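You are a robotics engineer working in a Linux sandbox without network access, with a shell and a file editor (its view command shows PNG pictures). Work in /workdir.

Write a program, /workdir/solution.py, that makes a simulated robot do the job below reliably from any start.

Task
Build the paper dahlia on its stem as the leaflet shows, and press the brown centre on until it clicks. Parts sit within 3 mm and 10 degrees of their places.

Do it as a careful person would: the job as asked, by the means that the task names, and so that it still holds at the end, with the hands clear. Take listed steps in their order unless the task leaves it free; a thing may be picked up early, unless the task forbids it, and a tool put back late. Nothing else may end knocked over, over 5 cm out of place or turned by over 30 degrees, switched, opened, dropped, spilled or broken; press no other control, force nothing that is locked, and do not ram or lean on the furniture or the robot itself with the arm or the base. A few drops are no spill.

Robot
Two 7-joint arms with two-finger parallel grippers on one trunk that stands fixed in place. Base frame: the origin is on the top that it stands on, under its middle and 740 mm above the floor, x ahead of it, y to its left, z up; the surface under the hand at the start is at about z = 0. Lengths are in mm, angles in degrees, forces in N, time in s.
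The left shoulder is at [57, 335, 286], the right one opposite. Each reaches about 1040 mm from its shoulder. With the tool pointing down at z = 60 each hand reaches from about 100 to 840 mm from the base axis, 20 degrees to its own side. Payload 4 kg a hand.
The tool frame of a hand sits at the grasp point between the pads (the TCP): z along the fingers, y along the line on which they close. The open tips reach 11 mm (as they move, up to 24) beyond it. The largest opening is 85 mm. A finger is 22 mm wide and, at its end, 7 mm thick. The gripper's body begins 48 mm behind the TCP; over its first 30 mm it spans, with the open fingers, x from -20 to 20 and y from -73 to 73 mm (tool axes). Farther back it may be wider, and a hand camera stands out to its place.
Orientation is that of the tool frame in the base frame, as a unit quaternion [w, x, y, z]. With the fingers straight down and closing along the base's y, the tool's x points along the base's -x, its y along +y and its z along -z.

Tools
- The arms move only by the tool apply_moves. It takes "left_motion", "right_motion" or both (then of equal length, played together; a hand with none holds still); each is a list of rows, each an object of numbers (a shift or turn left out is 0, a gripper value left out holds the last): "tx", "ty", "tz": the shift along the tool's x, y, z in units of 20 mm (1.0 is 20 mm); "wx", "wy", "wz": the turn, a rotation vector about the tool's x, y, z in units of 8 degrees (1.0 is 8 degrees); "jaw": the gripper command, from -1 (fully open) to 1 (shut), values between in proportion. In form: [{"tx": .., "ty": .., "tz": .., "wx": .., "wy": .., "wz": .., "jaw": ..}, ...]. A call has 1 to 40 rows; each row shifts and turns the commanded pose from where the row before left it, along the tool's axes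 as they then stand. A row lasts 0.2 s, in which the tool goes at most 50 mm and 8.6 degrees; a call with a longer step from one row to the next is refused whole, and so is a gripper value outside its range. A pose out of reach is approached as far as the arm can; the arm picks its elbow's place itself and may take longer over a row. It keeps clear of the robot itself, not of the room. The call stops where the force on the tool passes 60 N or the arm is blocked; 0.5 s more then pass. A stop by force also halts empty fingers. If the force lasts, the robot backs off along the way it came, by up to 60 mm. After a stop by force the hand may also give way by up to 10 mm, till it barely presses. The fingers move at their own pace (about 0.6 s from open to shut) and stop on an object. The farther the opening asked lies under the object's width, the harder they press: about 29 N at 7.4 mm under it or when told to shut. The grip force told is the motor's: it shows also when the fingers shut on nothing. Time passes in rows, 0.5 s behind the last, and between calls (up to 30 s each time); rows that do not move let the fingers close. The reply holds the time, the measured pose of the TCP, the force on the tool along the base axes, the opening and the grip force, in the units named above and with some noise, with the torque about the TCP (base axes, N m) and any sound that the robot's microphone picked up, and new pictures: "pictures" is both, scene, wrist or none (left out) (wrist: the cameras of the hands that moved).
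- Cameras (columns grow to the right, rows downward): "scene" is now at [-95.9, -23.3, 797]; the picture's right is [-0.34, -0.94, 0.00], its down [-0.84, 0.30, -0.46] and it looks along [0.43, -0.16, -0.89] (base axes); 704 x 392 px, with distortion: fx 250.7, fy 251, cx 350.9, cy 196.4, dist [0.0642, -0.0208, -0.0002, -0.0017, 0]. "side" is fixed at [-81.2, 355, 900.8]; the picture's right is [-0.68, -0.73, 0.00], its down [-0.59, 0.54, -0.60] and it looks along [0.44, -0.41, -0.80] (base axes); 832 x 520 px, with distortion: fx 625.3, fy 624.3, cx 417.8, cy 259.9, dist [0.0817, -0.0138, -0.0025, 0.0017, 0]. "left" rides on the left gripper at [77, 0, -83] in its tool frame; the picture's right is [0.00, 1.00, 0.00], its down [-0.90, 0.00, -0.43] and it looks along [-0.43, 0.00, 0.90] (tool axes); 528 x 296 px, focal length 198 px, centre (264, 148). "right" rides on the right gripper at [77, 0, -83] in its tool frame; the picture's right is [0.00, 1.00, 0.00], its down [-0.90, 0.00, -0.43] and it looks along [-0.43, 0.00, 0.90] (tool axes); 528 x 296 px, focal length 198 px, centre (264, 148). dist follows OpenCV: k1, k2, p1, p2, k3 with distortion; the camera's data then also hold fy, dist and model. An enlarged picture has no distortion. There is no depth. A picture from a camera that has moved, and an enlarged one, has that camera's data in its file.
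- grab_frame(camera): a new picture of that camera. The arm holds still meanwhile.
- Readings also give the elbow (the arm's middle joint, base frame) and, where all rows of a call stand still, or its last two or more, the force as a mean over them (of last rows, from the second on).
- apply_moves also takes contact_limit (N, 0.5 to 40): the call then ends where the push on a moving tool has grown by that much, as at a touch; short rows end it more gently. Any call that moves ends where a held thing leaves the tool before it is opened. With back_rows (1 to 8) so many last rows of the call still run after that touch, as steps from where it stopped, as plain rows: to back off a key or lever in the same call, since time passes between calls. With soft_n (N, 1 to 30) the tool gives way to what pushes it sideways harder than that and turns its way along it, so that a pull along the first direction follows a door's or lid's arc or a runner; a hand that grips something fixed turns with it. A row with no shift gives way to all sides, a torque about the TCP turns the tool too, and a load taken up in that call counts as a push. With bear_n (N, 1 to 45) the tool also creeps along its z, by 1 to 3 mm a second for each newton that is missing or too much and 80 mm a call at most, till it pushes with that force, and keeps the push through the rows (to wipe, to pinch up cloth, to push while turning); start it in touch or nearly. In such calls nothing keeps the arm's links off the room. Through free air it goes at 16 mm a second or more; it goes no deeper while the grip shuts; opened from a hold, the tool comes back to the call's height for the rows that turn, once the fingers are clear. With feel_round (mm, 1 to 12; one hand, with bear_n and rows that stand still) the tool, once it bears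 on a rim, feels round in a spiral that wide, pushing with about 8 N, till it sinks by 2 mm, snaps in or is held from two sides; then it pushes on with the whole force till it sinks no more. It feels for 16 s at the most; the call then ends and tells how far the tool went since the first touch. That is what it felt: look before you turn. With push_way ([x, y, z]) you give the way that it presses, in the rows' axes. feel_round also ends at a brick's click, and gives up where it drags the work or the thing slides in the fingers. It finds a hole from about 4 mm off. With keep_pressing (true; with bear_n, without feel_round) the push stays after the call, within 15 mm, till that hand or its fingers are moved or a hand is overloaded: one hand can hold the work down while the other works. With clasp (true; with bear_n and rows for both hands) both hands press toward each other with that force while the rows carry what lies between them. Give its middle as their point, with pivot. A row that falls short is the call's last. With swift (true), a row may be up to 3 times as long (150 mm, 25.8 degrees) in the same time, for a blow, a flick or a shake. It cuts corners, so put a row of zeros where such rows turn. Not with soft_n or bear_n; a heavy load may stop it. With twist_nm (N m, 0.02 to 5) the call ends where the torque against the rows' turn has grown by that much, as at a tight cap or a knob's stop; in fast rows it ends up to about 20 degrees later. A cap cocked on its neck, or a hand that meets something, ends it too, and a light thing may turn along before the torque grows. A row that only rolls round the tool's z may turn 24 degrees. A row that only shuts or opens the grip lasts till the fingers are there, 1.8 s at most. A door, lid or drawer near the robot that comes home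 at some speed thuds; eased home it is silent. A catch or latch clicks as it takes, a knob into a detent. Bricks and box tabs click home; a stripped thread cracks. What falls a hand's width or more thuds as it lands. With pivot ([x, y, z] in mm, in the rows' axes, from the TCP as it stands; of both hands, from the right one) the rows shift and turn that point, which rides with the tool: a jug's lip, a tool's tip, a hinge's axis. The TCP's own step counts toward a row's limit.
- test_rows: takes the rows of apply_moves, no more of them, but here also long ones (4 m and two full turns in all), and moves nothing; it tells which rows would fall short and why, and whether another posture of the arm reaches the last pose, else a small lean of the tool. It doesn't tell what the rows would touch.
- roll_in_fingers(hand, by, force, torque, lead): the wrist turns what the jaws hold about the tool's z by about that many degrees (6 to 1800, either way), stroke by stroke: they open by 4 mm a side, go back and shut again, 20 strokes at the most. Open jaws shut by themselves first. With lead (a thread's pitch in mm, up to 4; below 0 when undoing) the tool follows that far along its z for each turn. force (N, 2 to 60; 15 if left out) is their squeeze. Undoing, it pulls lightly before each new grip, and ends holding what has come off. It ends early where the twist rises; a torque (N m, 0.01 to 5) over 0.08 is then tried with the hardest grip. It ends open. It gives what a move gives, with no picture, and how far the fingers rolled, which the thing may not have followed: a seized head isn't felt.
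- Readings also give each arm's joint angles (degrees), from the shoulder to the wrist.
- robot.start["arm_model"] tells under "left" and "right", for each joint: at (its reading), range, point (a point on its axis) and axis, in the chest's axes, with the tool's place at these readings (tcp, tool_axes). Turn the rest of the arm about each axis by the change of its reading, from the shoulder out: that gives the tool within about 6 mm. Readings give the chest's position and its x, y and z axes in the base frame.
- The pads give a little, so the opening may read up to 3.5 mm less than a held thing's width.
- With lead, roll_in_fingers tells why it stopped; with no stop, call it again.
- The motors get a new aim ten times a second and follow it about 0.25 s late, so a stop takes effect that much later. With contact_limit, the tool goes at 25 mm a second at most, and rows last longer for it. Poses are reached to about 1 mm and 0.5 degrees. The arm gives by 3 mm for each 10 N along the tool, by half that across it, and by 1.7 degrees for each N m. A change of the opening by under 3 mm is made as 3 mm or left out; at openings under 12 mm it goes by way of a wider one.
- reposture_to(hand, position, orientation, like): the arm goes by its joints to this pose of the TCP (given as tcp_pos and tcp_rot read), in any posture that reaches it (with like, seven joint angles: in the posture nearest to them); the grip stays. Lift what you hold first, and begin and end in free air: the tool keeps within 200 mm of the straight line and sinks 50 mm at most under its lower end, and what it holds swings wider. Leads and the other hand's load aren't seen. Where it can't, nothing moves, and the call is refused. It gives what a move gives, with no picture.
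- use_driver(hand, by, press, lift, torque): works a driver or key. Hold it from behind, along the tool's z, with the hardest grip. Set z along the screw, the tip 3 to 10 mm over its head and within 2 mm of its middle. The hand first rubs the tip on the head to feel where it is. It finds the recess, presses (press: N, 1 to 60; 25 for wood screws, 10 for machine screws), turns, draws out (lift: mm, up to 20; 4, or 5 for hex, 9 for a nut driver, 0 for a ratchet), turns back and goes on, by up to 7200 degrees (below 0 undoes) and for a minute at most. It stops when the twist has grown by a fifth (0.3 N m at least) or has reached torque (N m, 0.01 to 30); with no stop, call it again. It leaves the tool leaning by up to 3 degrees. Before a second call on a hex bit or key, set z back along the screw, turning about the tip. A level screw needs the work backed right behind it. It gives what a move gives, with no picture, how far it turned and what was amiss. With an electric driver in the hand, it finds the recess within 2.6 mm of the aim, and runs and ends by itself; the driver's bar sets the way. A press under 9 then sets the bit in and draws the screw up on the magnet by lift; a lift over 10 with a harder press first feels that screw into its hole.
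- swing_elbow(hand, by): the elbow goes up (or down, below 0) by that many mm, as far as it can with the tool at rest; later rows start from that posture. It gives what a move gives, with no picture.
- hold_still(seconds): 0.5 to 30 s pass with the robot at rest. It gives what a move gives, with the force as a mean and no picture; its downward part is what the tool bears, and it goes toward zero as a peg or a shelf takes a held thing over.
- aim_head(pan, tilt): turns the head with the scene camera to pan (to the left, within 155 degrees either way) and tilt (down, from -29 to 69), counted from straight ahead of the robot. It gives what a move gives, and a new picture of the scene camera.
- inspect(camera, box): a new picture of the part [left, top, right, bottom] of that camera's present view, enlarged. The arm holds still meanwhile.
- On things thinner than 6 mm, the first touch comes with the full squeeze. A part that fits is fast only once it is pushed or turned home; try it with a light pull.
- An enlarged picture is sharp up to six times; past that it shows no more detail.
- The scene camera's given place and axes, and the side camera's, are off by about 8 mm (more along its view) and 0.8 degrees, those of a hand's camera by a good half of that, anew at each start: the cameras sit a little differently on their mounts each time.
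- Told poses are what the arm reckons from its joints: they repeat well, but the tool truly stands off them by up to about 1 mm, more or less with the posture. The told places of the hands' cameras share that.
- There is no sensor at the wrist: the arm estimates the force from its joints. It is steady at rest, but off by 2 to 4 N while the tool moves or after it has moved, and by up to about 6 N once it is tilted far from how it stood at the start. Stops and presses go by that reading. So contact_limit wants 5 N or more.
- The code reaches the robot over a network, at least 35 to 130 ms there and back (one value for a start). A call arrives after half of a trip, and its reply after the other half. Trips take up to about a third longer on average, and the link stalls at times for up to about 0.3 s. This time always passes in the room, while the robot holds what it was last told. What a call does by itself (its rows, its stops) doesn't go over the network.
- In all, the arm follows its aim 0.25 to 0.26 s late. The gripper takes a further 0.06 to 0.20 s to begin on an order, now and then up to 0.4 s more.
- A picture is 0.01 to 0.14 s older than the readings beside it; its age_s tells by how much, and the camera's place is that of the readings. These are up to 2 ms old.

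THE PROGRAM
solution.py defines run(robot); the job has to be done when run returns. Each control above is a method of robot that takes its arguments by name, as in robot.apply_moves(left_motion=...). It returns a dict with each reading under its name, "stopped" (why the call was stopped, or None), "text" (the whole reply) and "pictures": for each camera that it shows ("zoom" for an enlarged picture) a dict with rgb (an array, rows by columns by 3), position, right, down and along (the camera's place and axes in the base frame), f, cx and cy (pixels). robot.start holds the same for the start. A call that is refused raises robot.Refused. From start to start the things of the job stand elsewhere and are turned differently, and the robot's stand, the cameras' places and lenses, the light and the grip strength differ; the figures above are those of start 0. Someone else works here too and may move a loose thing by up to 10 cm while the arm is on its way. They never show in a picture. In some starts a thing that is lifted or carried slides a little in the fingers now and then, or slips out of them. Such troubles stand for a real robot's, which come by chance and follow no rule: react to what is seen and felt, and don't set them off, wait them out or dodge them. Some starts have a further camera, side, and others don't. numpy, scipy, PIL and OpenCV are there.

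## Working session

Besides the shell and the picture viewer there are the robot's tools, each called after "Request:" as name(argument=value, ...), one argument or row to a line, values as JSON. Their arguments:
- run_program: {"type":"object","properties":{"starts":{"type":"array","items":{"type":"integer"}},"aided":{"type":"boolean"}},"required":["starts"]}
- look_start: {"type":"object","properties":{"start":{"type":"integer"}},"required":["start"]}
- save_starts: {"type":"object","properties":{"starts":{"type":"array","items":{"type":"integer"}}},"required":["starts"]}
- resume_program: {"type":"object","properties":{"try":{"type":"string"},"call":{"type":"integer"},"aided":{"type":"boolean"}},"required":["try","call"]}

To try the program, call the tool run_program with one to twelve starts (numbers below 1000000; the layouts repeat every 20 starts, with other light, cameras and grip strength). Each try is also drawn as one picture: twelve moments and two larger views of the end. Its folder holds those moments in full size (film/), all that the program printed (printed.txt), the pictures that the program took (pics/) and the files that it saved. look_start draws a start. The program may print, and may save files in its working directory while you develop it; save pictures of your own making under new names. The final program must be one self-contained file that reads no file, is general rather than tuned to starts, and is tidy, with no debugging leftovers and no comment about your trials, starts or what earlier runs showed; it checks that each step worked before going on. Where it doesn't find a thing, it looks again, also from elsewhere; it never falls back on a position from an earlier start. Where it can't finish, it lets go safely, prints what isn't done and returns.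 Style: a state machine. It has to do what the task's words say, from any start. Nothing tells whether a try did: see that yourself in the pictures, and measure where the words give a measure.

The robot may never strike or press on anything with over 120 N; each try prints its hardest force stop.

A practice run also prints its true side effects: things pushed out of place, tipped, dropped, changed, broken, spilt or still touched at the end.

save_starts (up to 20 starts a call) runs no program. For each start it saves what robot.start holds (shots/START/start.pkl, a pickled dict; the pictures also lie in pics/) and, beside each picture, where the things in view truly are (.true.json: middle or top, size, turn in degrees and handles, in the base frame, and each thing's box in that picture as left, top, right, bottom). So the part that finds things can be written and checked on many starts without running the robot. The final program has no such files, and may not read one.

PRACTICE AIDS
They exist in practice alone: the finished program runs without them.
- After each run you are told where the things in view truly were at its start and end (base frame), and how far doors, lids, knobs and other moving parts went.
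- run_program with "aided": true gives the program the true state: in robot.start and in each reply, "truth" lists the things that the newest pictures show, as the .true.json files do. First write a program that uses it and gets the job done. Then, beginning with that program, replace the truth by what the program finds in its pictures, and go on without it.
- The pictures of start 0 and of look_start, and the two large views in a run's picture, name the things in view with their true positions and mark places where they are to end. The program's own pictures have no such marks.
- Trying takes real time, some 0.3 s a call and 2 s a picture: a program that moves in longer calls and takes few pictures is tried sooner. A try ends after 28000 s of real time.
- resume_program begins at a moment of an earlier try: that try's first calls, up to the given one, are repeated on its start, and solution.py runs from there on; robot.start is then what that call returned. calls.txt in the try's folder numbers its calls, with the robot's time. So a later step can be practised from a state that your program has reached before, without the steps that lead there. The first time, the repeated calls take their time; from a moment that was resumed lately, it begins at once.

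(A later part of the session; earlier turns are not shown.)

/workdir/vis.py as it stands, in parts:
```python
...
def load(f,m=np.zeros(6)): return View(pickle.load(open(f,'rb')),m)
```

```bash
cd /workdir && cat cal.py && cat hub.py && cat tab.py && cat mont.py && ls runs runs/010_start7 runs/009_start6
```

```text
from vis import *
import sys,json
D=dict(tip=155.,pin=3.,cz=85.,cr=12.,br=52.,bz=28.)
def stand_outline(view,pose,D=D):
    prof=[(D['pin'],D['cz']),(D['pin'],D['tip']-3),(1.5,D['tip'])]
    pin=hull(view,pose,prof,90)
    col=rim(view,pose,D['cr'],D['cz'],40); col=pick(col,~covered(view,pose,col[0],prof))
    base=hull(view,pose,[(D['br'],0),(D['br'],D['bz'])],70)
    return join(pin,col,base)
def search(view,outline,pose,span,step):
    L,n=outline(view,pose)
    g=np.arange(-span,span+.01,step); sh=np.array([(x,y,0) for x in g for y in g])
    uv=view.project((L@pose[1].T+pose[0])[None]+sh[:,None])
    k=max(1,view.scale(pose[0])*step*0.7)
    img=cv2.GaussianBlur(view.image,(0,0),k)
    a=sample(img,uv+k*n); b=sample(img,uv-k*n)
    rel=np.linalg.norm(a-b,axis=-1)/(np.linalg.norm(a+b,axis=-1)/2+40)
    sc=(np.minimum(rel,.25)*view.inside(uv)).mean(1)
    return pose[0]+sh[sc.argmax()],sc.max()
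def track(views,outline,x,place,prior,reaches):
    for reach in reaches:
        M=[]
        for v in views:
            pose=place(x,v); L,n=outline(v,pose); P=L@pose[1].T+pose[0]; uv=v.project(P); s=v.scale(P.mean(0))
            off,w=find_edges(v,uv,n,max(reach*s,1.5)); M.append((L,n,(uv*n).sum(1)+off,w,s))
        def res(x):
            out=[]
            for v,(L,n,t,w,s) in zip(views,M):
                pose=place(x,v); e=((v.project(L@pose[1].T+pose[0])*n).sum(1)-t)/max(0.3*reach*s,0.5)
                out.append(np.sqrt(w)*np.sign(e)*np.sqrt(np.log1p(e*e)))
            return np.concatenate(out+[prior(x)])
        x=least_squares(res,x,max_nfev=8,method='lm' if 0 else 'trf').x
    return x,M
if __name__=='__main__':
  for R,S in (('runs/010_start7',[315,-25,9.]),('runs/010_start11',[315,-75,9.])):
    for h in ('left','right'):
        V=[load(f'{R}/cal_{h}_{k}.pkl') for k in range(10)]
        I=np.eye(3); own=[]
        for v in V:
            p,s=search(v,stand_outline,(np.array(S)+[5,-5,0],I),20,1.5)
            x,M=track([v],stand_outline,np.zeros(6),lambda x,v:(p+x[:3],turn(x[3:])),lambda x:x/[5,5,4,.6,.6,.1],[3,2,1,.5])
            own.append((p+x[:3],turn(x[3:])))
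        K=np.vstack([circle(10,85,4),circle(50,28,4),[[0,0,155]]*4])
        T=[v.project(K@o[1].T+o[0]) for v,o in zip(V,own)]
        def place(x,v): v.remount(x[:6]); return np.array([x[6],x[7],9.]),I
        def res(x): return np.concatenate([(v.project(K+place(x,v)[0])-t).ravel() for v,t in zip(V,T)])
        x=least_squares(res,np.r_[np.zeros(6),S[:2]],loss='soft_l1').x
        x,M=track(V,stand_outline,x,place,lambda x:x[:6]/[5,5,5,.5,.5,.5],[1.5,1,.5,.3])
        print(R,h,np.round(x,2))
        for v,(L,n,t,w,s) in zip(V,M):
            pose=place(x,v); e=(t-(v.project(L+pose[0])*n).sum(1))/s
            pinm=(np.arange(len(L))<90)&(L[:,2]>140)
            y,_=track([v],lambda v,p:pick(stand_outline(v,p),(lambda L:L[:,2]>120)(stand_outline(v,p)[0])),np.zeros(2),lambda y,v:(pose[0]+[y[0],y[1],0],I),lambda y:y/5,[1,.5,.3])
            f=lambda m:round(float(np.median(e[m&(w>.5)])),2) if (m&(w>.5)).any() else None
            print('  tipshift',np.round(y,2),'pin',f(pinm),'col',f((np.arange(len(L))>=90)&(L[:,2]>80)),'baseT',f((L[:,2]<80)&(L[:,2]>27)),'baseB',f(L[:,2]<1))
        np.save(f'{R}/mount_{h}.npy',x[:6])
        cv2.imwrite(f'pics/cal_{R[-2:]}{h}.png',np.vstack([np.hstack([draw(v,place(x,v),stand_outline,1.5) for v in V[i:i+2]]) for i in (0,2,4)]))
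from vis import *
from cal import track,search
import glob,cal
np.set_printoptions(precision=2,suppress=True,linewidth=150)
R='runs/010_start7'
for n in ['calyx','largest','large','medium','small','stamen']:
    fs=sorted(glob.glob(f'{R}/obj_{n}_*.pkl')); h=fs[0].split('_')[-2]
    V=[load(f,np.load(f'{R}/mount_{h}.npy')) for f in fs]
    t=[t for t in pickle.load(open(fs[0],'rb'))['truth'] if t['name'].split()[0]==n][0]
    D=[9.5,3.2]
    ol=lambda v,p:join(rim(v,p,D[0],10,60),rim(v,p,D[1],10,30))
    p,s=search(V[-1],ol,(np.array([*t['centre'][:2],9.]),np.eye(3)),8,.5)
    place=lambda x,v:(p+x[:3],turn([x[3],x[4],0]))
    x,M=track(V,ol,np.zeros(5),place,lambda x:x/[5,5,5,20,20],[1.5,1,.5,.3])
    L,nn,tt,w,s=M[-1]; v=V[-1]; pose=place(x,v); e=(tt-(v.project(L@pose[1].T+pose[0])*nn).sum(1))/s
    print(n,t['centre'],p+x[:3],x[3:],'rim',np.median(e[:60]),'hole',np.median(e[60:]),w.mean())
import json,glob,pickle,numpy as np,cv2
ims=[]
for s in range(20):
    th={}
    for f in glob.glob(f'shots/{s}/pics/*.true.json'):
        for t in json.load(open(f))['things']: th[t['name']]=t
    st=pickle.load(open(f'shots/{s}/start.pkl','rb'))
    print(s,'L',st['left_tcp_pos'],'R',st['right_tcp_pos'],st['head pan, tilt'],st['chest position'], st['pictures']['scene']['position'], st['pictures']['scene']['f'],st['pictures']['left']['f'])
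    for n in sorted(th):
        t=th[n]; print('   ',n.ljust(22),t['centre'],t['size'],t['yaw'],t['tilt'],t['foot_top_z'])
    ims.append(st['pictures']['scene']['rgb'][:,:,::-1])
for k in range(2):
    rows=[np.hstack(ims[k*10+i*2:k*10+i*2+2]) for i in range(5)]
    cv2.imwrite(f'pics/sheet{k}.png',np.vstack(rows))
import sys,cv2,numpy as np
# mont.py out cols scale flip files...
out,cols,sc,flip=sys.argv[1],int(sys.argv[2]),float(sys.argv[3]),int(sys.argv[4])
ims=[]
for f in sys.argv[5:]:
    im=cv2.imread(f)
    if flip==1: im=im[::-1,::-1].copy()
    if flip==2: im=im[:,max(0,im.shape[1]//2-im.shape[0]//2):im.shape[1]//2+im.shape[0]//2].copy()
    im=cv2.resize(im,None,fx=sc,fy=sc,interpolation=cv2.INTER_CUBIC if sc>1 else cv2.INTER_AREA)
    cv2.putText(im,f.split('/')[-1][:-4],(3,14),0,0.5,(0,255,255),1); ims.append(im)
H=max(i.shape[0] for i in ims);W=max(i.shape[1] for i in ims)
ims=[cv2.copyMakeBorder(i,0,H-i.shape[0],0,W-i.shape[1],0) for i in ims]
while len(ims)%cols: ims.append(np.zeros_like(ims[0]))
cv2.imwrite(out,np.vstack([np.hstack(ims[i:i+cols]) for i in range(0,len(ims),cols)]))
runs:
002_start1
003_start0
004_start0
005_start6
006_start6
007_start6
008_start6
009_start6
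010_start11
010_start7

runs/009_start6:
0_0pre.pkl
0_0pre.png
0_2over.pkl
0_2over.png
0_4seat.pkl
0_4seat.png
0_5done.pkl
0_5done.png
1_0pre.pkl
1_0pre.png
1_2over.pkl
1_2over.png
1_4seat.pkl
1_4seat.png
1_5done.pkl
1_5done.png
2_0pre.pkl
2_0pre.png
2_2over.pkl
2_2over.png
2_4seat.pkl
2_4seat.png
2_5done.pkl
2_5done.png
3_0pre.pkl
3_0pre.png
3_2over.pkl
3_2over.png
3_4seat.pkl
3_4seat.png
3_5done.pkl
3_5done.png
4_0pre.pkl
4_0pre.png
4_2over.pkl
4_2over.png
4_4seat.pkl
4_4seat.png
4_5done.pkl
4_5done.png
5_0pre.pkl
5_0pre.png
5_1inside.pkl
5_1inside.png
5_2over.pkl
5_2over.png
5_4seat.pkl
5_4seat.png
5_5done.pkl
5_5done.png
6_0pre.pkl
6_0pre.png
6_2over.pkl
6_2over.png
6_4b10.pkl
6_4b10.png
6_4b15.pkl
6_4b15.png
6_4b20.pkl
6_4b20.png
6_4b25.pkl
6_4b25.png
6_4b30.pkl
6_4b30.png
6_4seat.pkl
6_4seat.png
6_5done.pkl
6_5done.png
calls.txt
film
film.png
pics
printed.txt
pushed.pkl
pushed.png
solution.py

runs/010_start7:
cal_left_0.pkl
cal_left_0.png
cal_left_1.pkl
cal_left_1.png
cal_left_2.pkl
cal_left_2.png
cal_left_3.pkl
cal_left_3.png
cal_left_4.pkl
cal_left_4.png
cal_left_5.pkl
cal_left_5.png
cal_left_6.pkl
cal_left_6.png
cal_left_7.pkl
cal_left_7.png
cal_left_8.pkl
cal_left_8.png
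cal_left_9.pkl
cal_left_9.png
cal_right_0.pkl
cal_right_0.png
cal_right_1.pkl
cal_right_1.png
cal_right_2.pkl
cal_right_2.png
cal_right_3.pkl
cal_right_3.png
cal_right_4.pkl
cal_right_4.png
cal_right_5.pkl
cal_right_5.png
cal_right_6.pkl
cal_right_6.png
cal_right_7.pkl
cal_right_7.png
cal_right_8.pkl
cal_right_8.png
cal_right_9.pkl
cal_right_9.png
calls.txt
film
film.png
mount_left.npy
mount_right.npy
obj_calyx_right_0.pkl
obj_calyx_right_0.png
obj_calyx_right_1.pkl
obj_calyx_right_1.png
obj_calyx_right_2.pkl
obj_calyx_right_2.png
obj_calyx_right_3.pkl
obj_calyx_right_3.png
obj_calyx_right_4.pkl
obj_calyx_right_4.png
obj_flower_left_0.pkl
obj_flower_left_0.png
obj_flower_left_1.pkl
obj_flower_left_1.png
obj_flower_left_2.pkl
obj_flower_left_2.png
obj_flower_left_3.pkl
obj_flower_left_3.png
obj_flower_left_4.pkl
obj_flower_left_4.png
obj_large_right_0.pkl
obj_large_right_0.png
obj_large_right_1.pkl
obj_large_right_1.png
obj_large_right_2.pkl
obj_large_right_2.png
obj_large_right_3.pkl
obj_large_right_3.png
obj_large_right_4.pkl
obj_large_right_4.png
obj_largest_left_0.pkl
obj_largest_left_0.png
obj_largest_left_1.pkl
obj_largest_left_1.png
obj_largest_left_2.pkl
obj_largest_left_2.png
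obj_largest_left_3.pkl
obj_largest_left_3.png
obj_largest_left_4.pkl
obj_largest_left_4.png
obj_medium_left_0.pkl
obj_medium_left_0.png
obj_medium_left_1.pkl
obj_medium_left_1.png
obj_medium_left_2.pkl
obj_medium_left_2.png
obj_medium_left_3.pkl
obj_medium_left_3.png
obj_medium_left_4.pkl
obj_medium_left_4.png
obj_small_left_0.pkl
obj_small_left_0.png
obj_small_left_1.pkl
obj_small_left_1.png
obj_small_left_2.pkl
obj_small_left_2.png
obj_small_left_3.pkl
obj_small_left_3.png
obj_small_left_4.pkl
obj_small_left_4.png
obj_stamen_right_0.pkl
obj_stamen_right_0.png
obj_stamen_right_1.pkl
obj_stamen_right_1.png
obj_stamen_right_2.pkl
obj_stamen_right_2.png
obj_stamen_right_3.pkl
obj_stamen_right_3.png
obj_stamen_right_4.pkl
obj_stamen_right_4.png
pics
printed.txt
scene.pkl
scene.png
scene0.pkl
scene0.png
scene1.pkl
scene1.png
scene2.pkl
scene2.png
solution.py
```

```bash
cd /workdir && cat solution.py | sed -n 66,200p; echo ------; sed -n 60,200p runs/009_start6/solution.py; python3 mont.py pics/m1.png 3 1 0 runs/010_start7/obj_large_right_{0,1,2,3,4}.png runs/010_start7/obj_small_left_{0,1,2,4}.png
```

```text
    T={t['name']:t for t in robot.start['truth']}
    S=np.array(T['dahlia stem stand']['centre'],float)
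    park={L:([400,500,420],Rz(70)@DOWN),Rr:([400,-500,420],Rz(-70)@DOWN)}
    for a in (L,Rr): a.go(*park[a]); print(st[a.h+'_joint angles'],st[a.h+'_elbow'])
    o=robot.aim_head(pan=0,tilt=60); L.save('scene',o['pictures']['scene'],o)
    c=o['pictures']['scene']
    for k,y in enumerate((300,-40,-380)):
        u=proj(c,[350,y,0]); s=c['f']*0.3
        o=robot.inspect(camera='scene',box=[int(u[0]-s),int(u[1]-s),int(u[0]+s),int(u[1]+s)]); L.save(f'scene{k}',o['pictures']['zoom'],o)
    tip=np.array([S[0],S[1],164.])
    for a,sg in ((L,1),(Rr,-1)):
        for k,(th,off) in enumerate([(30,(10,0,150)),(30,(0,0,40)),(-10,(0,0,40)),(-10,(50,0,60)),(30,(0,60,60)),(30,(0,-60,60)),(75,(0,0,40)),(120,(0,0,40)),(120,(50,0,100)),(170,(0,0,40))]):
            R=Rz(sg*th)@DOWN
            a.go(tip-R@np.array(off,float),R); a.hold()
            a.zoom(tip-[0,0,60 if k==0 else 25],110 if k==0 else 35,f'cal_{a.h}_{k}')
            print(k,st[a.h+'_joint angles'],st[a.h+'_elbow'])
        a.go(a.p+[0,0,80],Rz(sg*90)@DOWN)
        for n,t in T.items():
            if n.startswith('dahlia'): continue
            c=np.array(t['centre'],float)
            if (c[1]>S[1])!=(sg>0): continue
            half=max(t['size'])/2+10
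            for k,(th,tilt,d) in enumerate([(90,10,240),(90,-12,200),(150,-20,200),(30,-20,200),(90,0,150)]):
                R=Rz(sg*th)@Ry(tilt)@DOWN
                p=c-R@(CAMP+d*np.array([-.43,0,.903] if k<4 else [-.3,0,.95]))
                a.go([a.p[0],a.p[1],max(a.p[2],225)]); a.go([p[0],p[1],max(p[2],225)],R); a.go(p,R); a.hold()
                a.zoom(c,half if k<4 else 22,f"obj_{n.split()[0]}_{a.h}_{k}")
        a.go([a.p[0],a.p[1],260]); a.go(*park[a])
------
        o=s.r.grab_frame(camera=s.h); s.st.update(o); s.save(name,o['pictures'][s.h],o); return o
def tr(o,n):
    for t in o.get('truth',[]):
        if t['name']==n: return {k:t[k] for k in ('name','centre','yaw','tilt','foot_top_z')}
def run(robot):
    st=dict(robot.start); L=A(robot,'left',st); Rr=A(robot,'right',st)
    T={t['name']:t for t in robot.start['truth']}
    S=np.array(T['dahlia stem stand']['centre'],float)
    L.go([380,250,280],DOWN); Rr.go([380,-300,280],DOWN)
    print(robot.test_rows(right_motion=[dict(tx=7.,tz=2.),dict(tz=10.),dict(wz=-15.)]))
    print(robot.test_rows(right_motion=[dict(tx=12.,tz=2.),dict(tz=10.)])['text'])
    parts=[('calyx',60,0,Rr),('largest petal ring',360/7,3,L),('large petal ring',360/7,2.5,Rr),('medium petal ring',60,0,Rr),('small petal ring',60,0,L),('stamen ring',36,0,L),('flower centre',1,0,L)]
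    for k,(n,per,off,a) in enumerate(parts):
        base=30 if a is L else -30
        if k==3: L.go([420,480,350],Rz(60)@DOWN); base=0
        if k==4: L.go([380,250,280],Rz(30)@DOWN)
        if k==5: Rr.go([420,-480,350],Rz(-60)@DOWN); base=0
        t=T[n]
        for it in range(3):
            c=np.array(t['centre'],float); c[:2]-=off*np.array([np.cos(np.radians(t['yaw'])),np.sin(np.radians(t['yaw']))])
            th=(t['yaw']+90+per/2)%per-per/2
            R=Rz(base+th)@DOWN; Rp=Rz(base)@DOWN
            z0=t['foot_top_z'][0]
            if it==0: a.go([c[0],c[1],230],R,w=26 if k<5 else 22 if k==5 else 36)
            a.go([c[0],c[1],z0+60],R); a.hold(1)
            o=a.zoom([c[0],c[1],z0+10],30,f'{k}_0pre'); t2=tr(o,n)
            if t2['centre']==t['centre']: break
            t=t2
        zg=28
        if k==5:
            a.fine([c[0],c[1],z0+52])
            a.go([c[0],c[1],z0+24+4],step=1.5,contact_limit=5); a.show('inside')
            a.zoom([c[0],c[1],z0+10],30,f'{k}_1inside')
            a.go([c[0],c[1],z0+60]); a.jaw(60); zg=21+12
        if k==6: zg=24+13
        a.fine([c[0],c[1],z0+zg+10])
        a.go([c[0],c[1],z0+zg],step=1.5,contact_limit=5); a.show('down')
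        zg=a.pose()[0][2]-z0
        if k==5:
            for w in (52,48,45,42): 
                a.jaw(w)
                if st['left_grasp_force']>5: break
        else: a.jaw(10 if k<5 else 15)
        a.go([c[0],c[1],z0+70],step=10)
        a.go([c[0],c[1],240])
        a.go([S[0],S[1],240],Rp)
        a.fine([S[0],S[1],164+zg+5])
        o=a.zoom([S[0],S[1],175],30,f'{k}_2over'); print(tr(o,n))
        a.go([S[0],S[1],94+10*k+zg-3],step=1.5,contact_limit=8); a.show('seat')
        o=a.zoom([S[0],S[1],104+10*k],30,f'{k}_4seat'); print(tr(o,n),tr(o,'dahlia stem stand'))
        if k==6:
            for F in (10,15,20,25,30):
                o=robot.apply_moves(left_motion=[dict(tz=0.)]*5,bear_n=F); st.update(o); a.p,a.R=a.pose(); a.show('bear %d'%F); print(o['text'].split('\n')[-3:], [kk for kk in o])
                o=a.zoom([S[0],S[1],104+10*k],30,f'{k}_4b{F}'); print(tr(o,n),tr(o,'dahlia stem stand'))
        a.jaw(26 if k<5 else 54 if k==5 else 30)
        a.go([S[0],S[1],240],step=15)
        o=a.zoom([S[0],S[1],104+10*k],70,f'{k}_5done'); print(tr(o,n),tr(o,'dahlia stem stand'))
        a.go([380,250 if a is L else -300,260],Rz(30 if a is L else -30)@DOWN)
    L.jaw(5)
    L.go([S[0],S[1]+170,260],DOWN); L.go([S[0],S[1]+170,90],Rx(-50)@DOWN);L.go([S[0],S[1]+90,45])
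    L.go([S[0],S[1]+50,45],step=2,contact_limit=15); L.show('push'); print(tr(L.grab('pushed'),'dahlia stem stand'))
```

View /workdir/pics/m1.png

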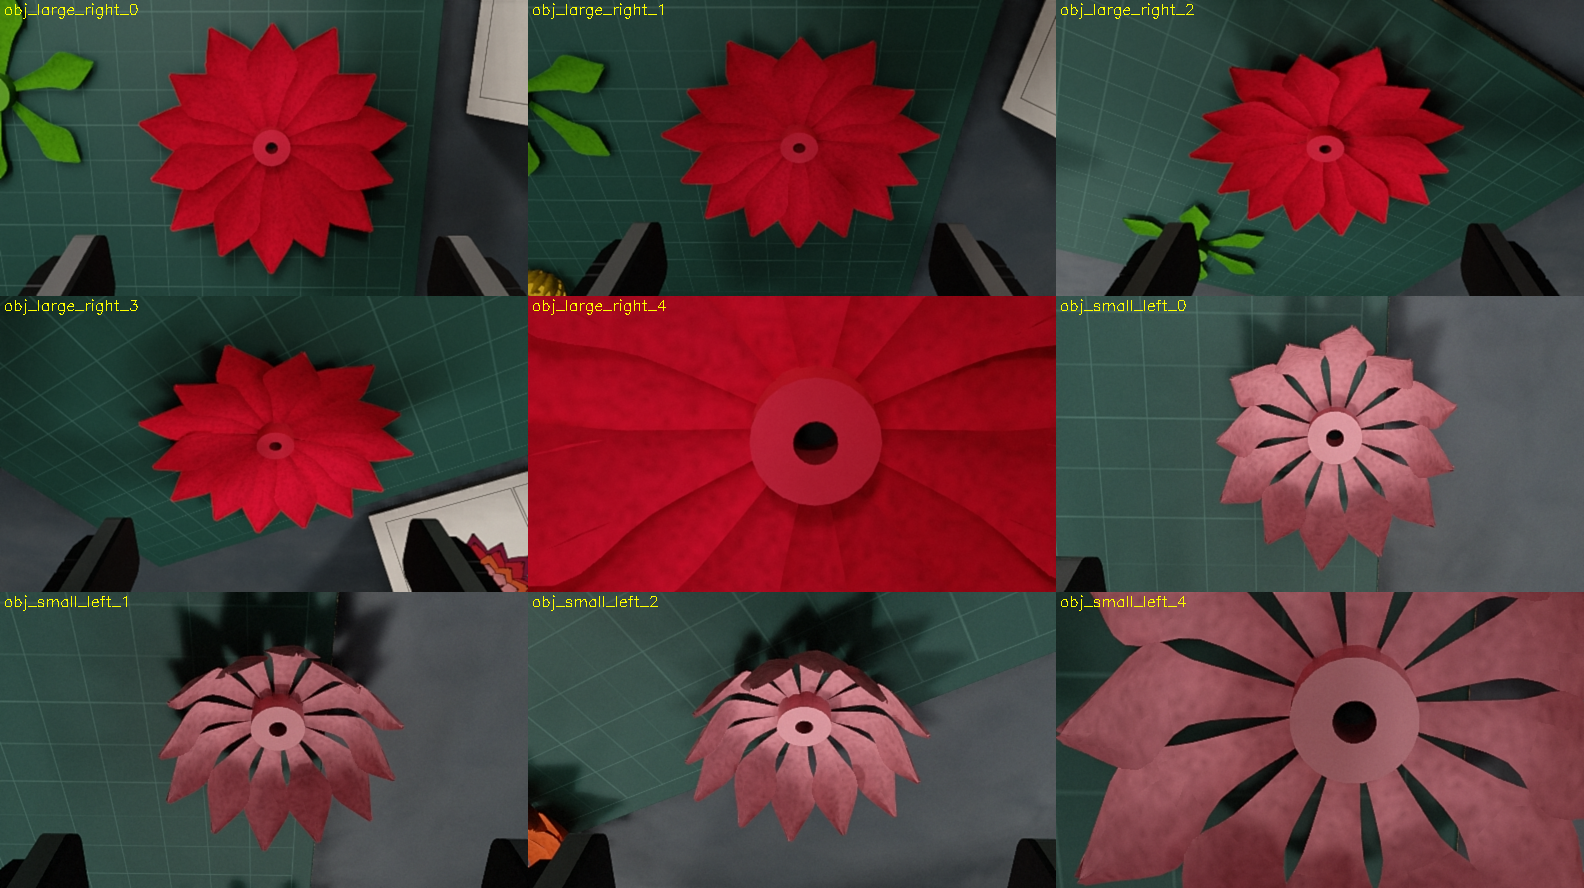

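View /workdir/runs/009_start6/film.png

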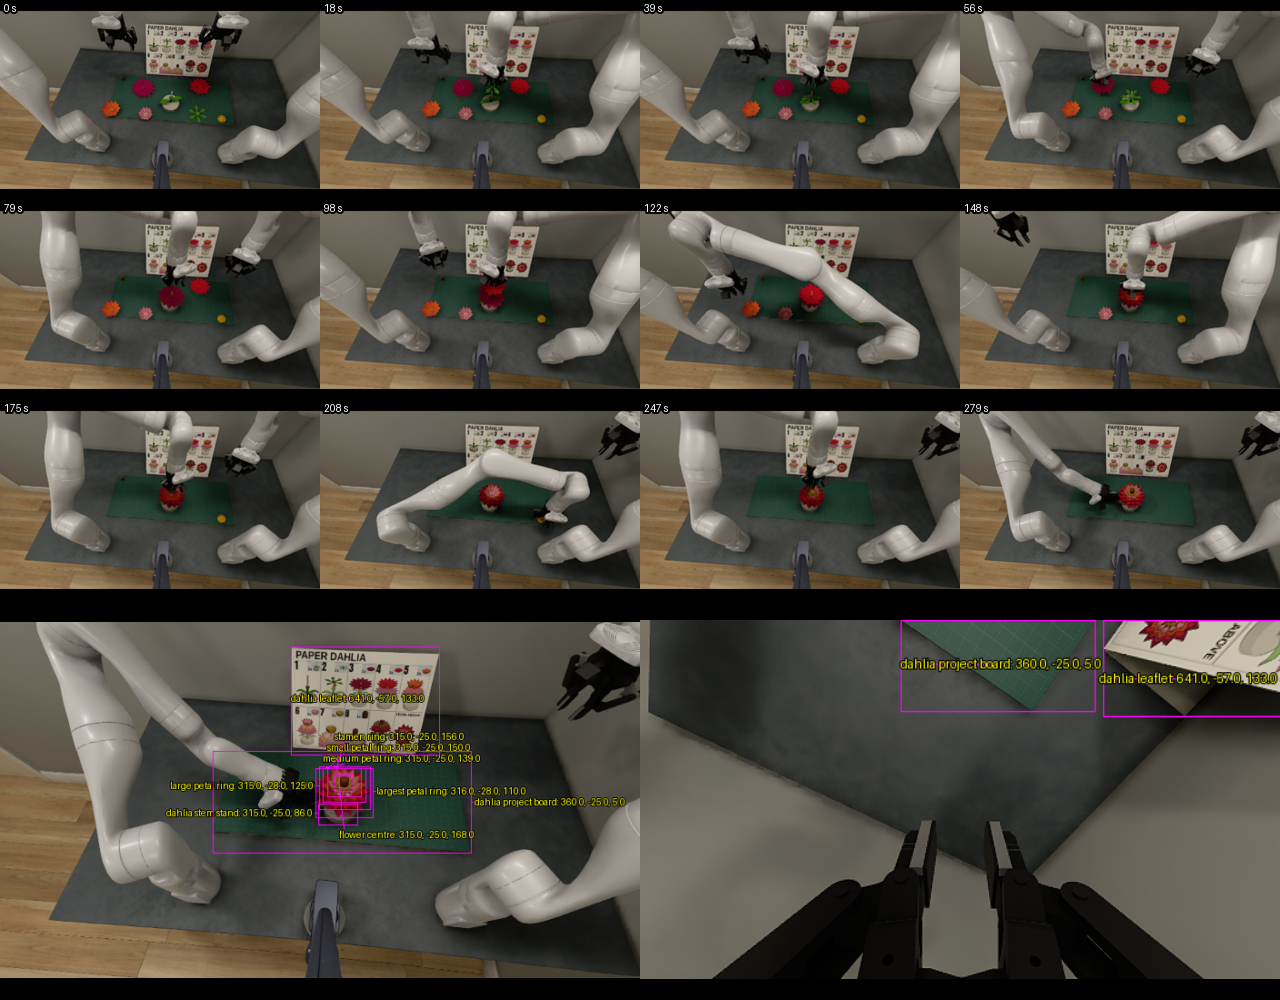

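```bash
cd /workdir && ls runs/002_start1 runs/003_start0 | head -60; ls shots/3/pics; cat shots/3/pics/*scene*.true.json | head -c 2500; python3 - <<'E'
import json,glob,cv2,numpy as np
ims=[]
for s in range(20):
    for cam in ('side','scene'):
        fs=glob.glob(f'/workdir/shots/{s}/pics/*{cam}.true.json')
        if not fs: continue
        t=[t for t in json.load(open(fs[0]))['things'] if 'leaflet' in t['name'] and 'box' in t]
        if not t: continue
        im=cv2.imread(fs[0].replace('.true.json','.png')); l,tp,r,b=[int(v) for v in t[0]['box']]
        c=im[max(tp,0):b,max(l,0):r]; c=cv2.resize(c,(380,260),interpolation=cv2.INTER_CUBIC); cv2.putText(c,f'{s}{cam}',(3,14),0,.5,(0,255,255)); ims.append(c); break
while len(ims)%4: ims.append(ims[0]*0)
cv2.imwrite('/workdir/pics/leaf.png',np.vstack([np.hstack(ims[i:i+4]) for i in range(0,len(ims),4)]))
E
```

```text
runs/002_start1:
pics

runs/003_start0:
calls.txt
film
film.png
head.pkl
head.png
leaf.pkl
leaf.png
lf.pkl
lf.png
lf_a.pkl
lf_a.png
lf_all.pkl
lf_all.png
lf_b.pkl
lf_b.png
lf_c.pkl
lf_c.png
lf_d.pkl
lf_d.png
pics
printed.txt
solution.py
000_left.json
000_left.png
000_left.true.json
000_right.json
000_right.png
000_right.true.json
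000_scene.json
000_scene.png
000_scene.true.json
000_side.json
000_side.png
000_side.true.json
{"time_s": 0.0, "things": [{"name": "calyx", "centre": [199.0, -260.0, 11.0], "size": [112.0, 98.0, 10.0], "yaw": -53.0, "tilt": 10, "foot_top_z": [-7.0, 29.0], "box": [415, 208, 449, 243]}, {"name": "largest petal ring", "centre": [415.0, 102.0, 16.0], "size": [156.0, 158.0, 13.0], "yaw": -90.0, "tilt": 0, "foot_top_z": [9.0, 22.0], "box": [299, 150, 343, 187]}, {"name": "large petal ring", "centre": [404.0, -277.0, 20.0], "size": [133.0, 135.0, 22.0], "yaw": 10.0, "tilt": 0, "foot_top_z": [9.0, 31.0], "box": [411, 153, 450, 185]}, {"name": "medium petal ring", "centre": [214.0, 255.0, 24.0], "size": [112.0, 105.0, 30.0], "yaw": 51.0, "tilt": 0, "foot_top_z": [9.0, 39.0], "box": [251, 203, 286, 235]}, {"name": "small petal ring", "centre": [270.0, 75.0, 25.0], "size": [86.0, 80.0, 32.0], "yaw": -90.0, "tilt": 0, "foot_top_z": [9.0, 41.0], "box": [314, 191, 341, 214]}, {"name": "stamen ring", "centre": [230.0, -429.0, 21.0], "size": [49.0, 47.0, 24.0], "yaw": -70.0, "tilt": 0, "foot_top_z": [9.0, 33.0], "box": [477, 207, 494, 222]}, {"name": "flower centre", "centre": [501.0, 234.0, 23.0], "size": [24.0, 24.0, 27.0], "yaw": 116.0, "tilt": 0, "foot_top_z": [9.0, 36.0], "box": [283, 143, 291, 152]}, {"name": "dahlia leaflet", "centre": [638.0, -61.0, 133.0], "size": [420.0, 193.0, 265.0], "yaw": -91.0, "tilt": 0, "foot_top_z": [0.0, 265.0], "box": [306, 49, 437, 143]}, {"name": "dahlia stem stand", "centre": [315.0, -75.0, 86.0], "size": [132.0, 104.0, 155.0], "yaw": -90.0, "tilt": 0, "foot_top_z": [9.0, 164.0], "box": [353, 169, 393, 207]}, {"name": "dahlia project board", "centre": [360.0, -75.0, 5.0], "size": [740.0, 300.0, 9.0], "yaw": -90.0, "tilt": 0, "foot_top_z": [0.0, 9.0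], "box": [260, 147, 488, 224]}]}
```

View /workdir/pics/leaf.png

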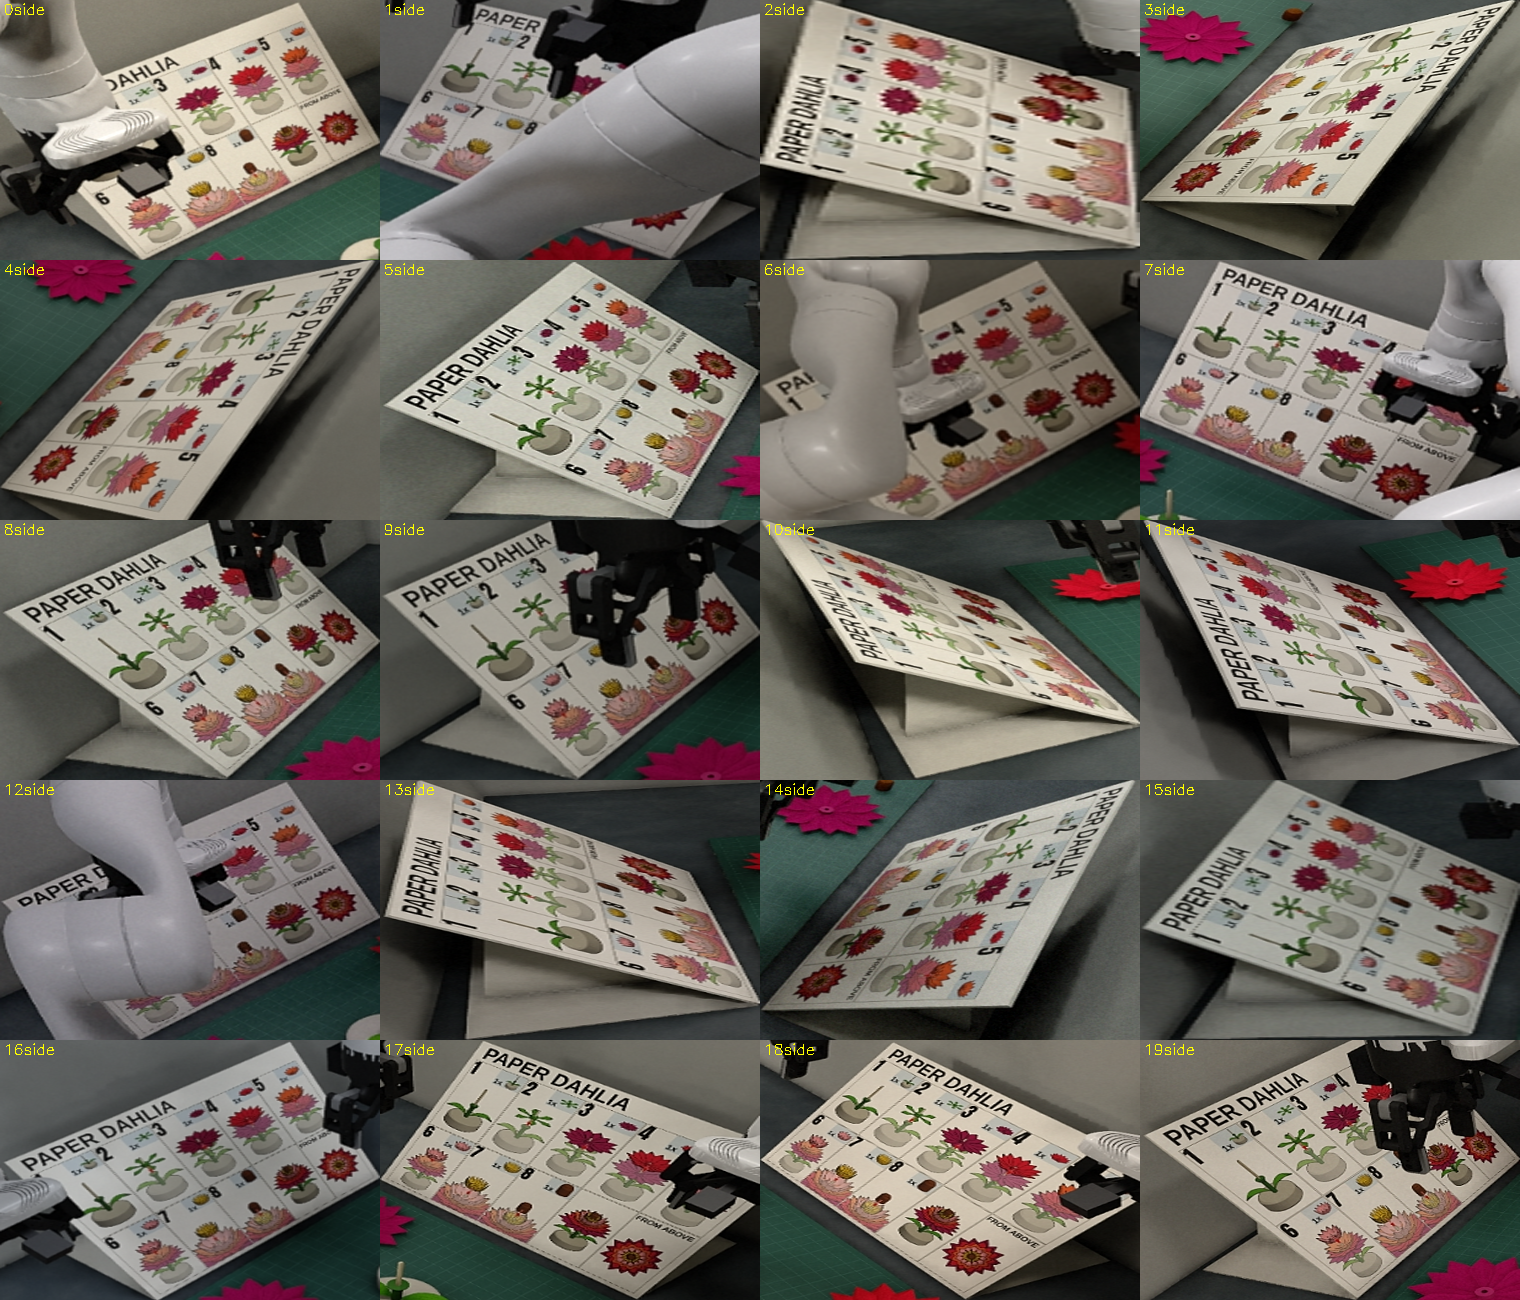

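```bash
cd /workdir && ls runs/005_start6 runs/004_start0 | grep png | tr '\n' ' '; python3 mont.py pics/m1.png 3 1 0 runs/010_start7/obj_calyx_right_{0,2,4}.png runs/010_start7/obj_medium_left_{0,2,4}.png runs/010_start7/obj_stamen_right_{0,2,4}.png runs/010_start7/obj_flower_left_{0,2,4}.png runs/010_start7/obj_largest_left_{0,2,4}.png
```

```text
above.png calyx_top.png calyx_tophub.png done.png film.png flower_centre_top.png flower_centre_tophub.png large_petal_ring_top.png large_petal_ring_tophub.png largest_petal_ring_top.png largest_petal_ring_tophub.png medium_petal_ring_top.png medium_petal_ring_tophub.png p12.png p23.png p45.png p78.png small_petal_ring_top.png small_petal_ring_tophub.png stamen_ring_top.png stamen_ring_tophub.png calyx_side.png film.png flower_centre_side.png large_petal_ring_side.png largest_petal_ring_side.png medium_petal_ring_side.png pin.png s0.png small_petal_ring_side.png stamen_ring_side.png stand.png tip.png 
```

View /workdir/pics/m1.png

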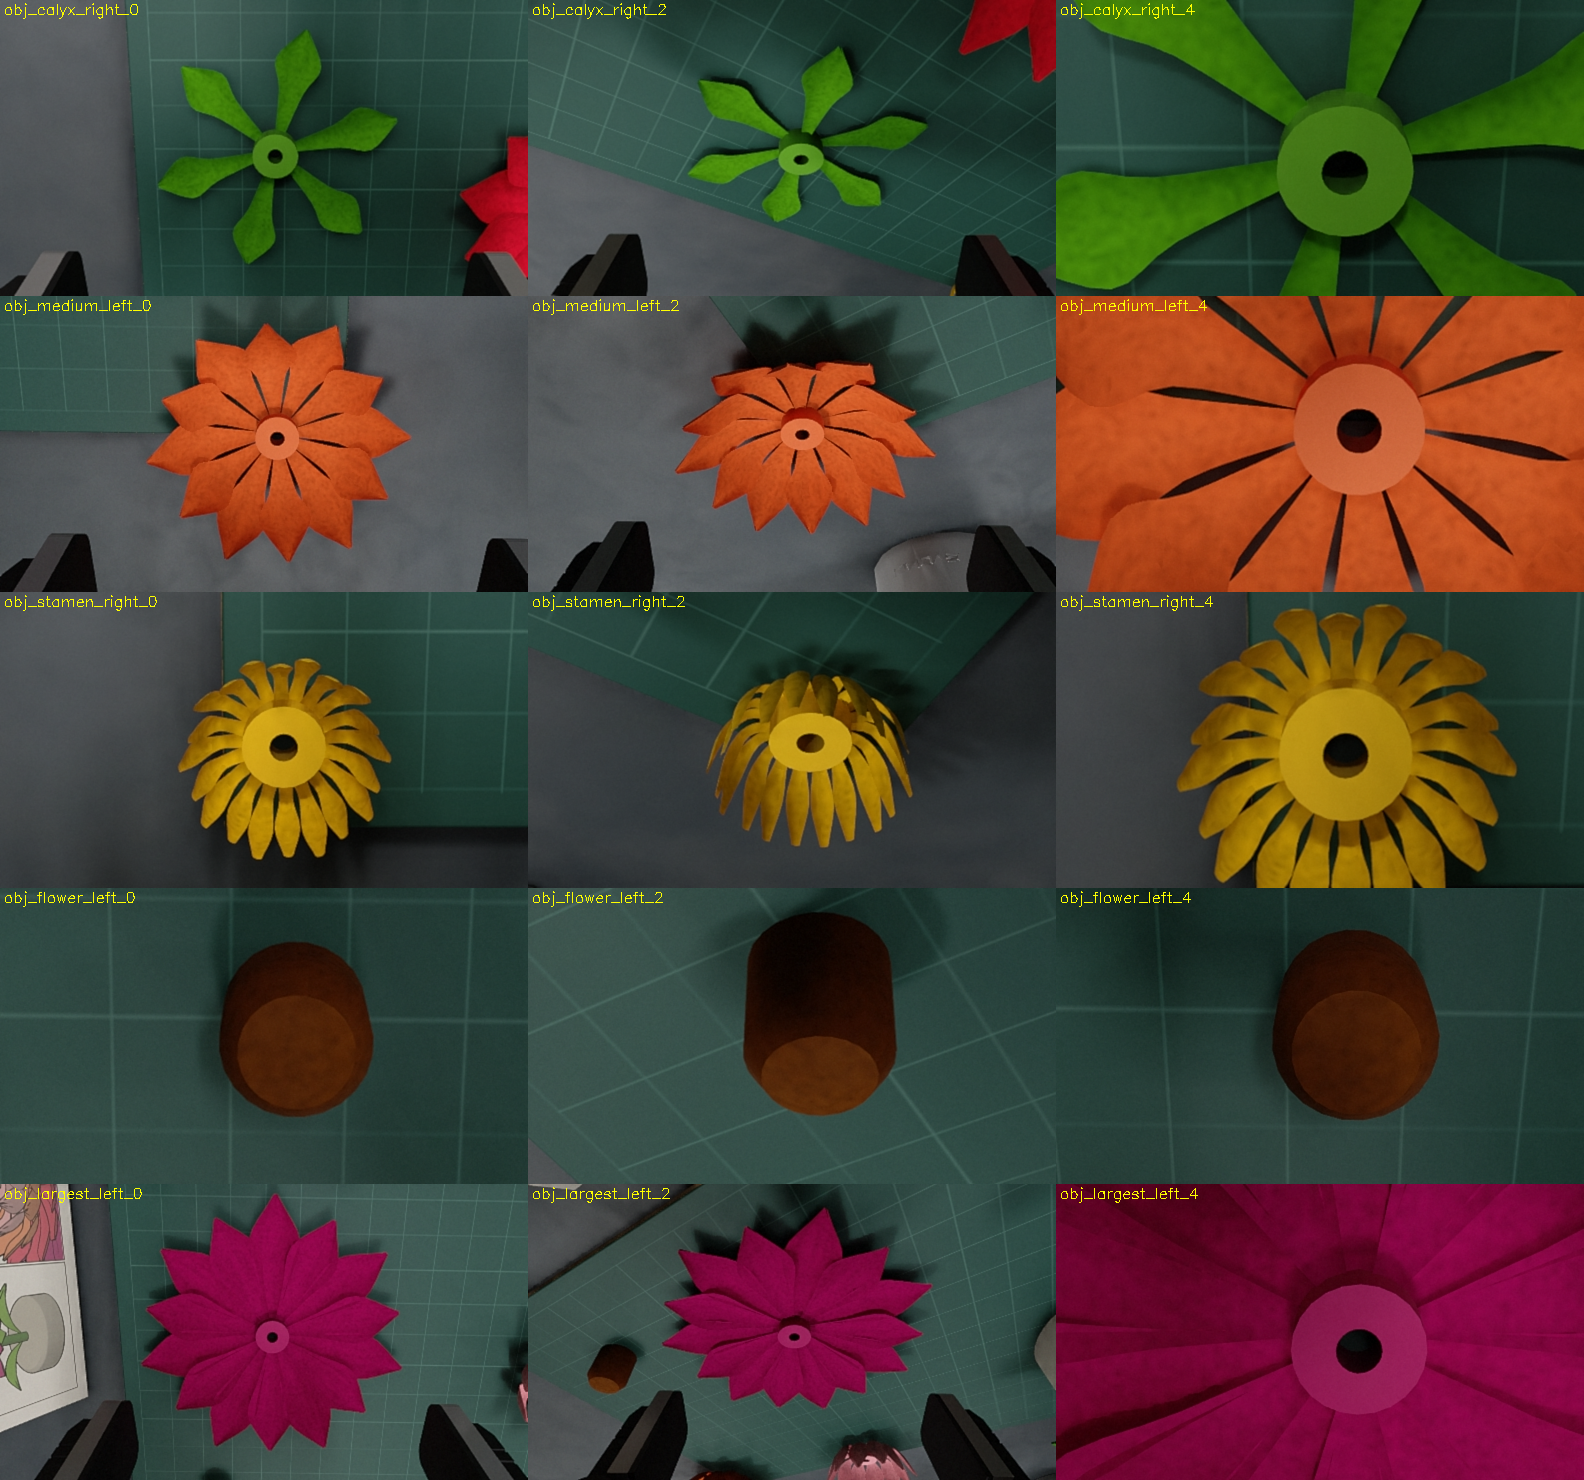

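```bash
cd /workdir && cat > col.py <<'E'
import json,glob,cv2,numpy as np
np.set_printoptions(precision=2,suppress=True,linewidth=170)
nom={'calyx':92,'largest petal ring':330,'large petal ring':354,'medium petal ring':17,'small petal ring':354,'stamen ring':46,'flower centre':24}
out={n:[] for n in nom}
for f in sorted(glob.glob('shots/*/pics/*.true.json')):
    im=cv2.imread(f.replace('.true.json','.png')); hsv=cv2.cvtColor(cv2.GaussianBlur(im,(0,0),.6).astype(np.float32)/255,cv2.COLOR_BGR2HSV)
    for t in json.load(open(f))['things']:
        if t['name'] not in nom or 'box' not in t: continue
        l,tp,r,b=t['box']; c=hsv[max(tp,0):b,max(l,0):r].reshape(-1,3)
        if len(c)<50: continue
        d=(c[:,0]-nom[t['name']]+180)%360-180; m=(abs(d)<25)&(c[:,1]>.25)&(c[:,2]>.08)
        if m.mean()<.15: continue
        out[t['name']].append([np.median(d[m])+nom[t['name']],np.median(c[m,1]),np.median(c[m,2])])
for n,v in out.items():
    v=np.array(v); print(n,len(v)); 
    for j,k in enumerate('HSV'): print('   ',k,np.percentile(v[:,j],[0,5,50,95,100]))
E
python3 col.py; python3 - <<'E'
import json,glob,numpy as np
for s in range(20):
    th={}
    for f in glob.glob(f'/workdir/shots/{s}/pics/*.true.json'):
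        for t in json.load(open(f))['things']: th[t['name']]=t
    S=th['dahlia stem stand']['centre']; lf=th['dahlia leaflet']
    o=f"{s}: S{S[:2]} leaf d({lf['centre'][0]-S[0]:.0f},{lf['centre'][1]-S[1]:.0f},{lf['yaw']:.0f})"
    for n,t in th.items():
        if n.startswith('dahlia'): continue
        c=t['centre']; d=[np.linalg.norm(np.array([c[0]-57,c[1]-y,60])) for y in (335,-335)]
        dead=not any(255<x<720 for x in d)
        if t['tilt']>3 or dead: o+=f" | {n.split()[0]} ({c[0]:.0f},{c[1]:.0f}) t{t['tilt']}{' DEAD' if dead else ''}"
    print(o)
E
```

```text
calyx 57
    H [ 91.35  92.24  97.5  103.85 104.12]
    S [0.64 0.65 0.75 0.81 0.85]
    V [0.27 0.3  0.4  0.58 0.66]
largest petal ring 80
    H [327.65 329.38 333.25 336.13 345.  ]
    S [0.67 0.94 0.95 0.96 0.97]
    V [0.33 0.41 0.52 0.67 0.74]
large petal ring 79
    H [349.55 352.05 353.96 356.28 358.  ]
    S [0.9  0.92 0.94 0.96 0.96]
    V [0.35 0.43 0.55 0.73 0.87]
medium petal ring 52
    H [10.   15.92 17.14 18.74 19.09]
    S [0.71 0.74 0.82 0.85 0.88]
    V [0.16 0.55 0.67 0.83 0.89]
small petal ring 61
    H [343.53 348.26 356.47 362.03 365.9 ]
    S [0.31 0.33 0.38 0.44 0.6 ]
    V [0.2  0.49 0.61 0.78 0.85]
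stamen ring 44
    H [41.9  42.22 45.42 47.96 49.32]
    S [0.74 0.79 0.84 0.87 0.89]
    V [0.3  0.35 0.44 0.67 0.71]
flower centre 68
    H [18.33 20.84 23.48 27.61 30.53]
    S [0.73 0.75 0.85 0.91 0.92]
    V [0.12 0.19 0.25 0.34 0.38]
0: S[315.0, -25.0] leaf d(325,-3,-88)
1: S[315.0, -75.0] leaf d(329,-23,-91) | small (200,78) t22 | stamen (234,-426) t0 DEAD
2: S[265.0, 25.0] leaf d(319,35,-90)
3: S[315.0, -75.0] leaf d(323,14,-91) | calyx (199,-260) t10 | stamen (230,-429) t0 DEAD
4: S[315.0, -125.0] leaf d(333,-12,-90) | stamen (196,-458) t23 DEAD
5: S[315.0, -25.0] leaf d(328,53,-91) | medium (241,368) t13 DEAD | stamen (262,-366) t0 DEAD
6: S[315.0, -25.0] leaf d(326,-32,-89)
7: S[315.0, -25.0] leaf d(314,15,-91) | stamen (225,-371) t0 DEAD
8: S[315.0, -25.0] leaf d(325,3,-92) | calyx (208,-204) t14 | medium (310,362) t15 | stamen (291,-344) t0 DEAD
9: S[315.0, -25.0] leaf d(315,0,-91) | stamen (196,-306) t22
10: S[265.0, -125.0] leaf d(319,-18,-88) | stamen (252,-436) t0 DEAD
11: S[315.0, -75.0] leaf d(323,11,-92) | medium (235,305) t21 | small (203,88) t26 | stamen (229,-368) t0 DEAD
12: S[315.0, -125.0] leaf d(324,-24,-90) | stamen (215,-434) t0 DEAD
13: S[315.0, -25.0] leaf d(316,-12,-88) | medium (202,289) t21
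14: S[315.0, 25.0] leaf d(321,-60,-91)
15: S[315.0, -25.0] leaf d(323,-22,-90) | calyx (208,-195) t14 | stamen (238,-383) t0 DEAD
16: S[315.0, -125.0] leaf d(313,16,-92) | medium (294,262) t15
17: S[315.0, -25.0] leaf d(314,36,-90) | calyx (205,-184) t14 | stamen (202,-318) t39
18: S[265.0, 25.0] leaf d(329,25,-91) | medium (232,393) t0 DEAD | flower (137,83) t90
19: S[315.0, -25.0] leaf d(317,11,-91) | medium (204,247) t25 | stamen (195,-333) t20
```

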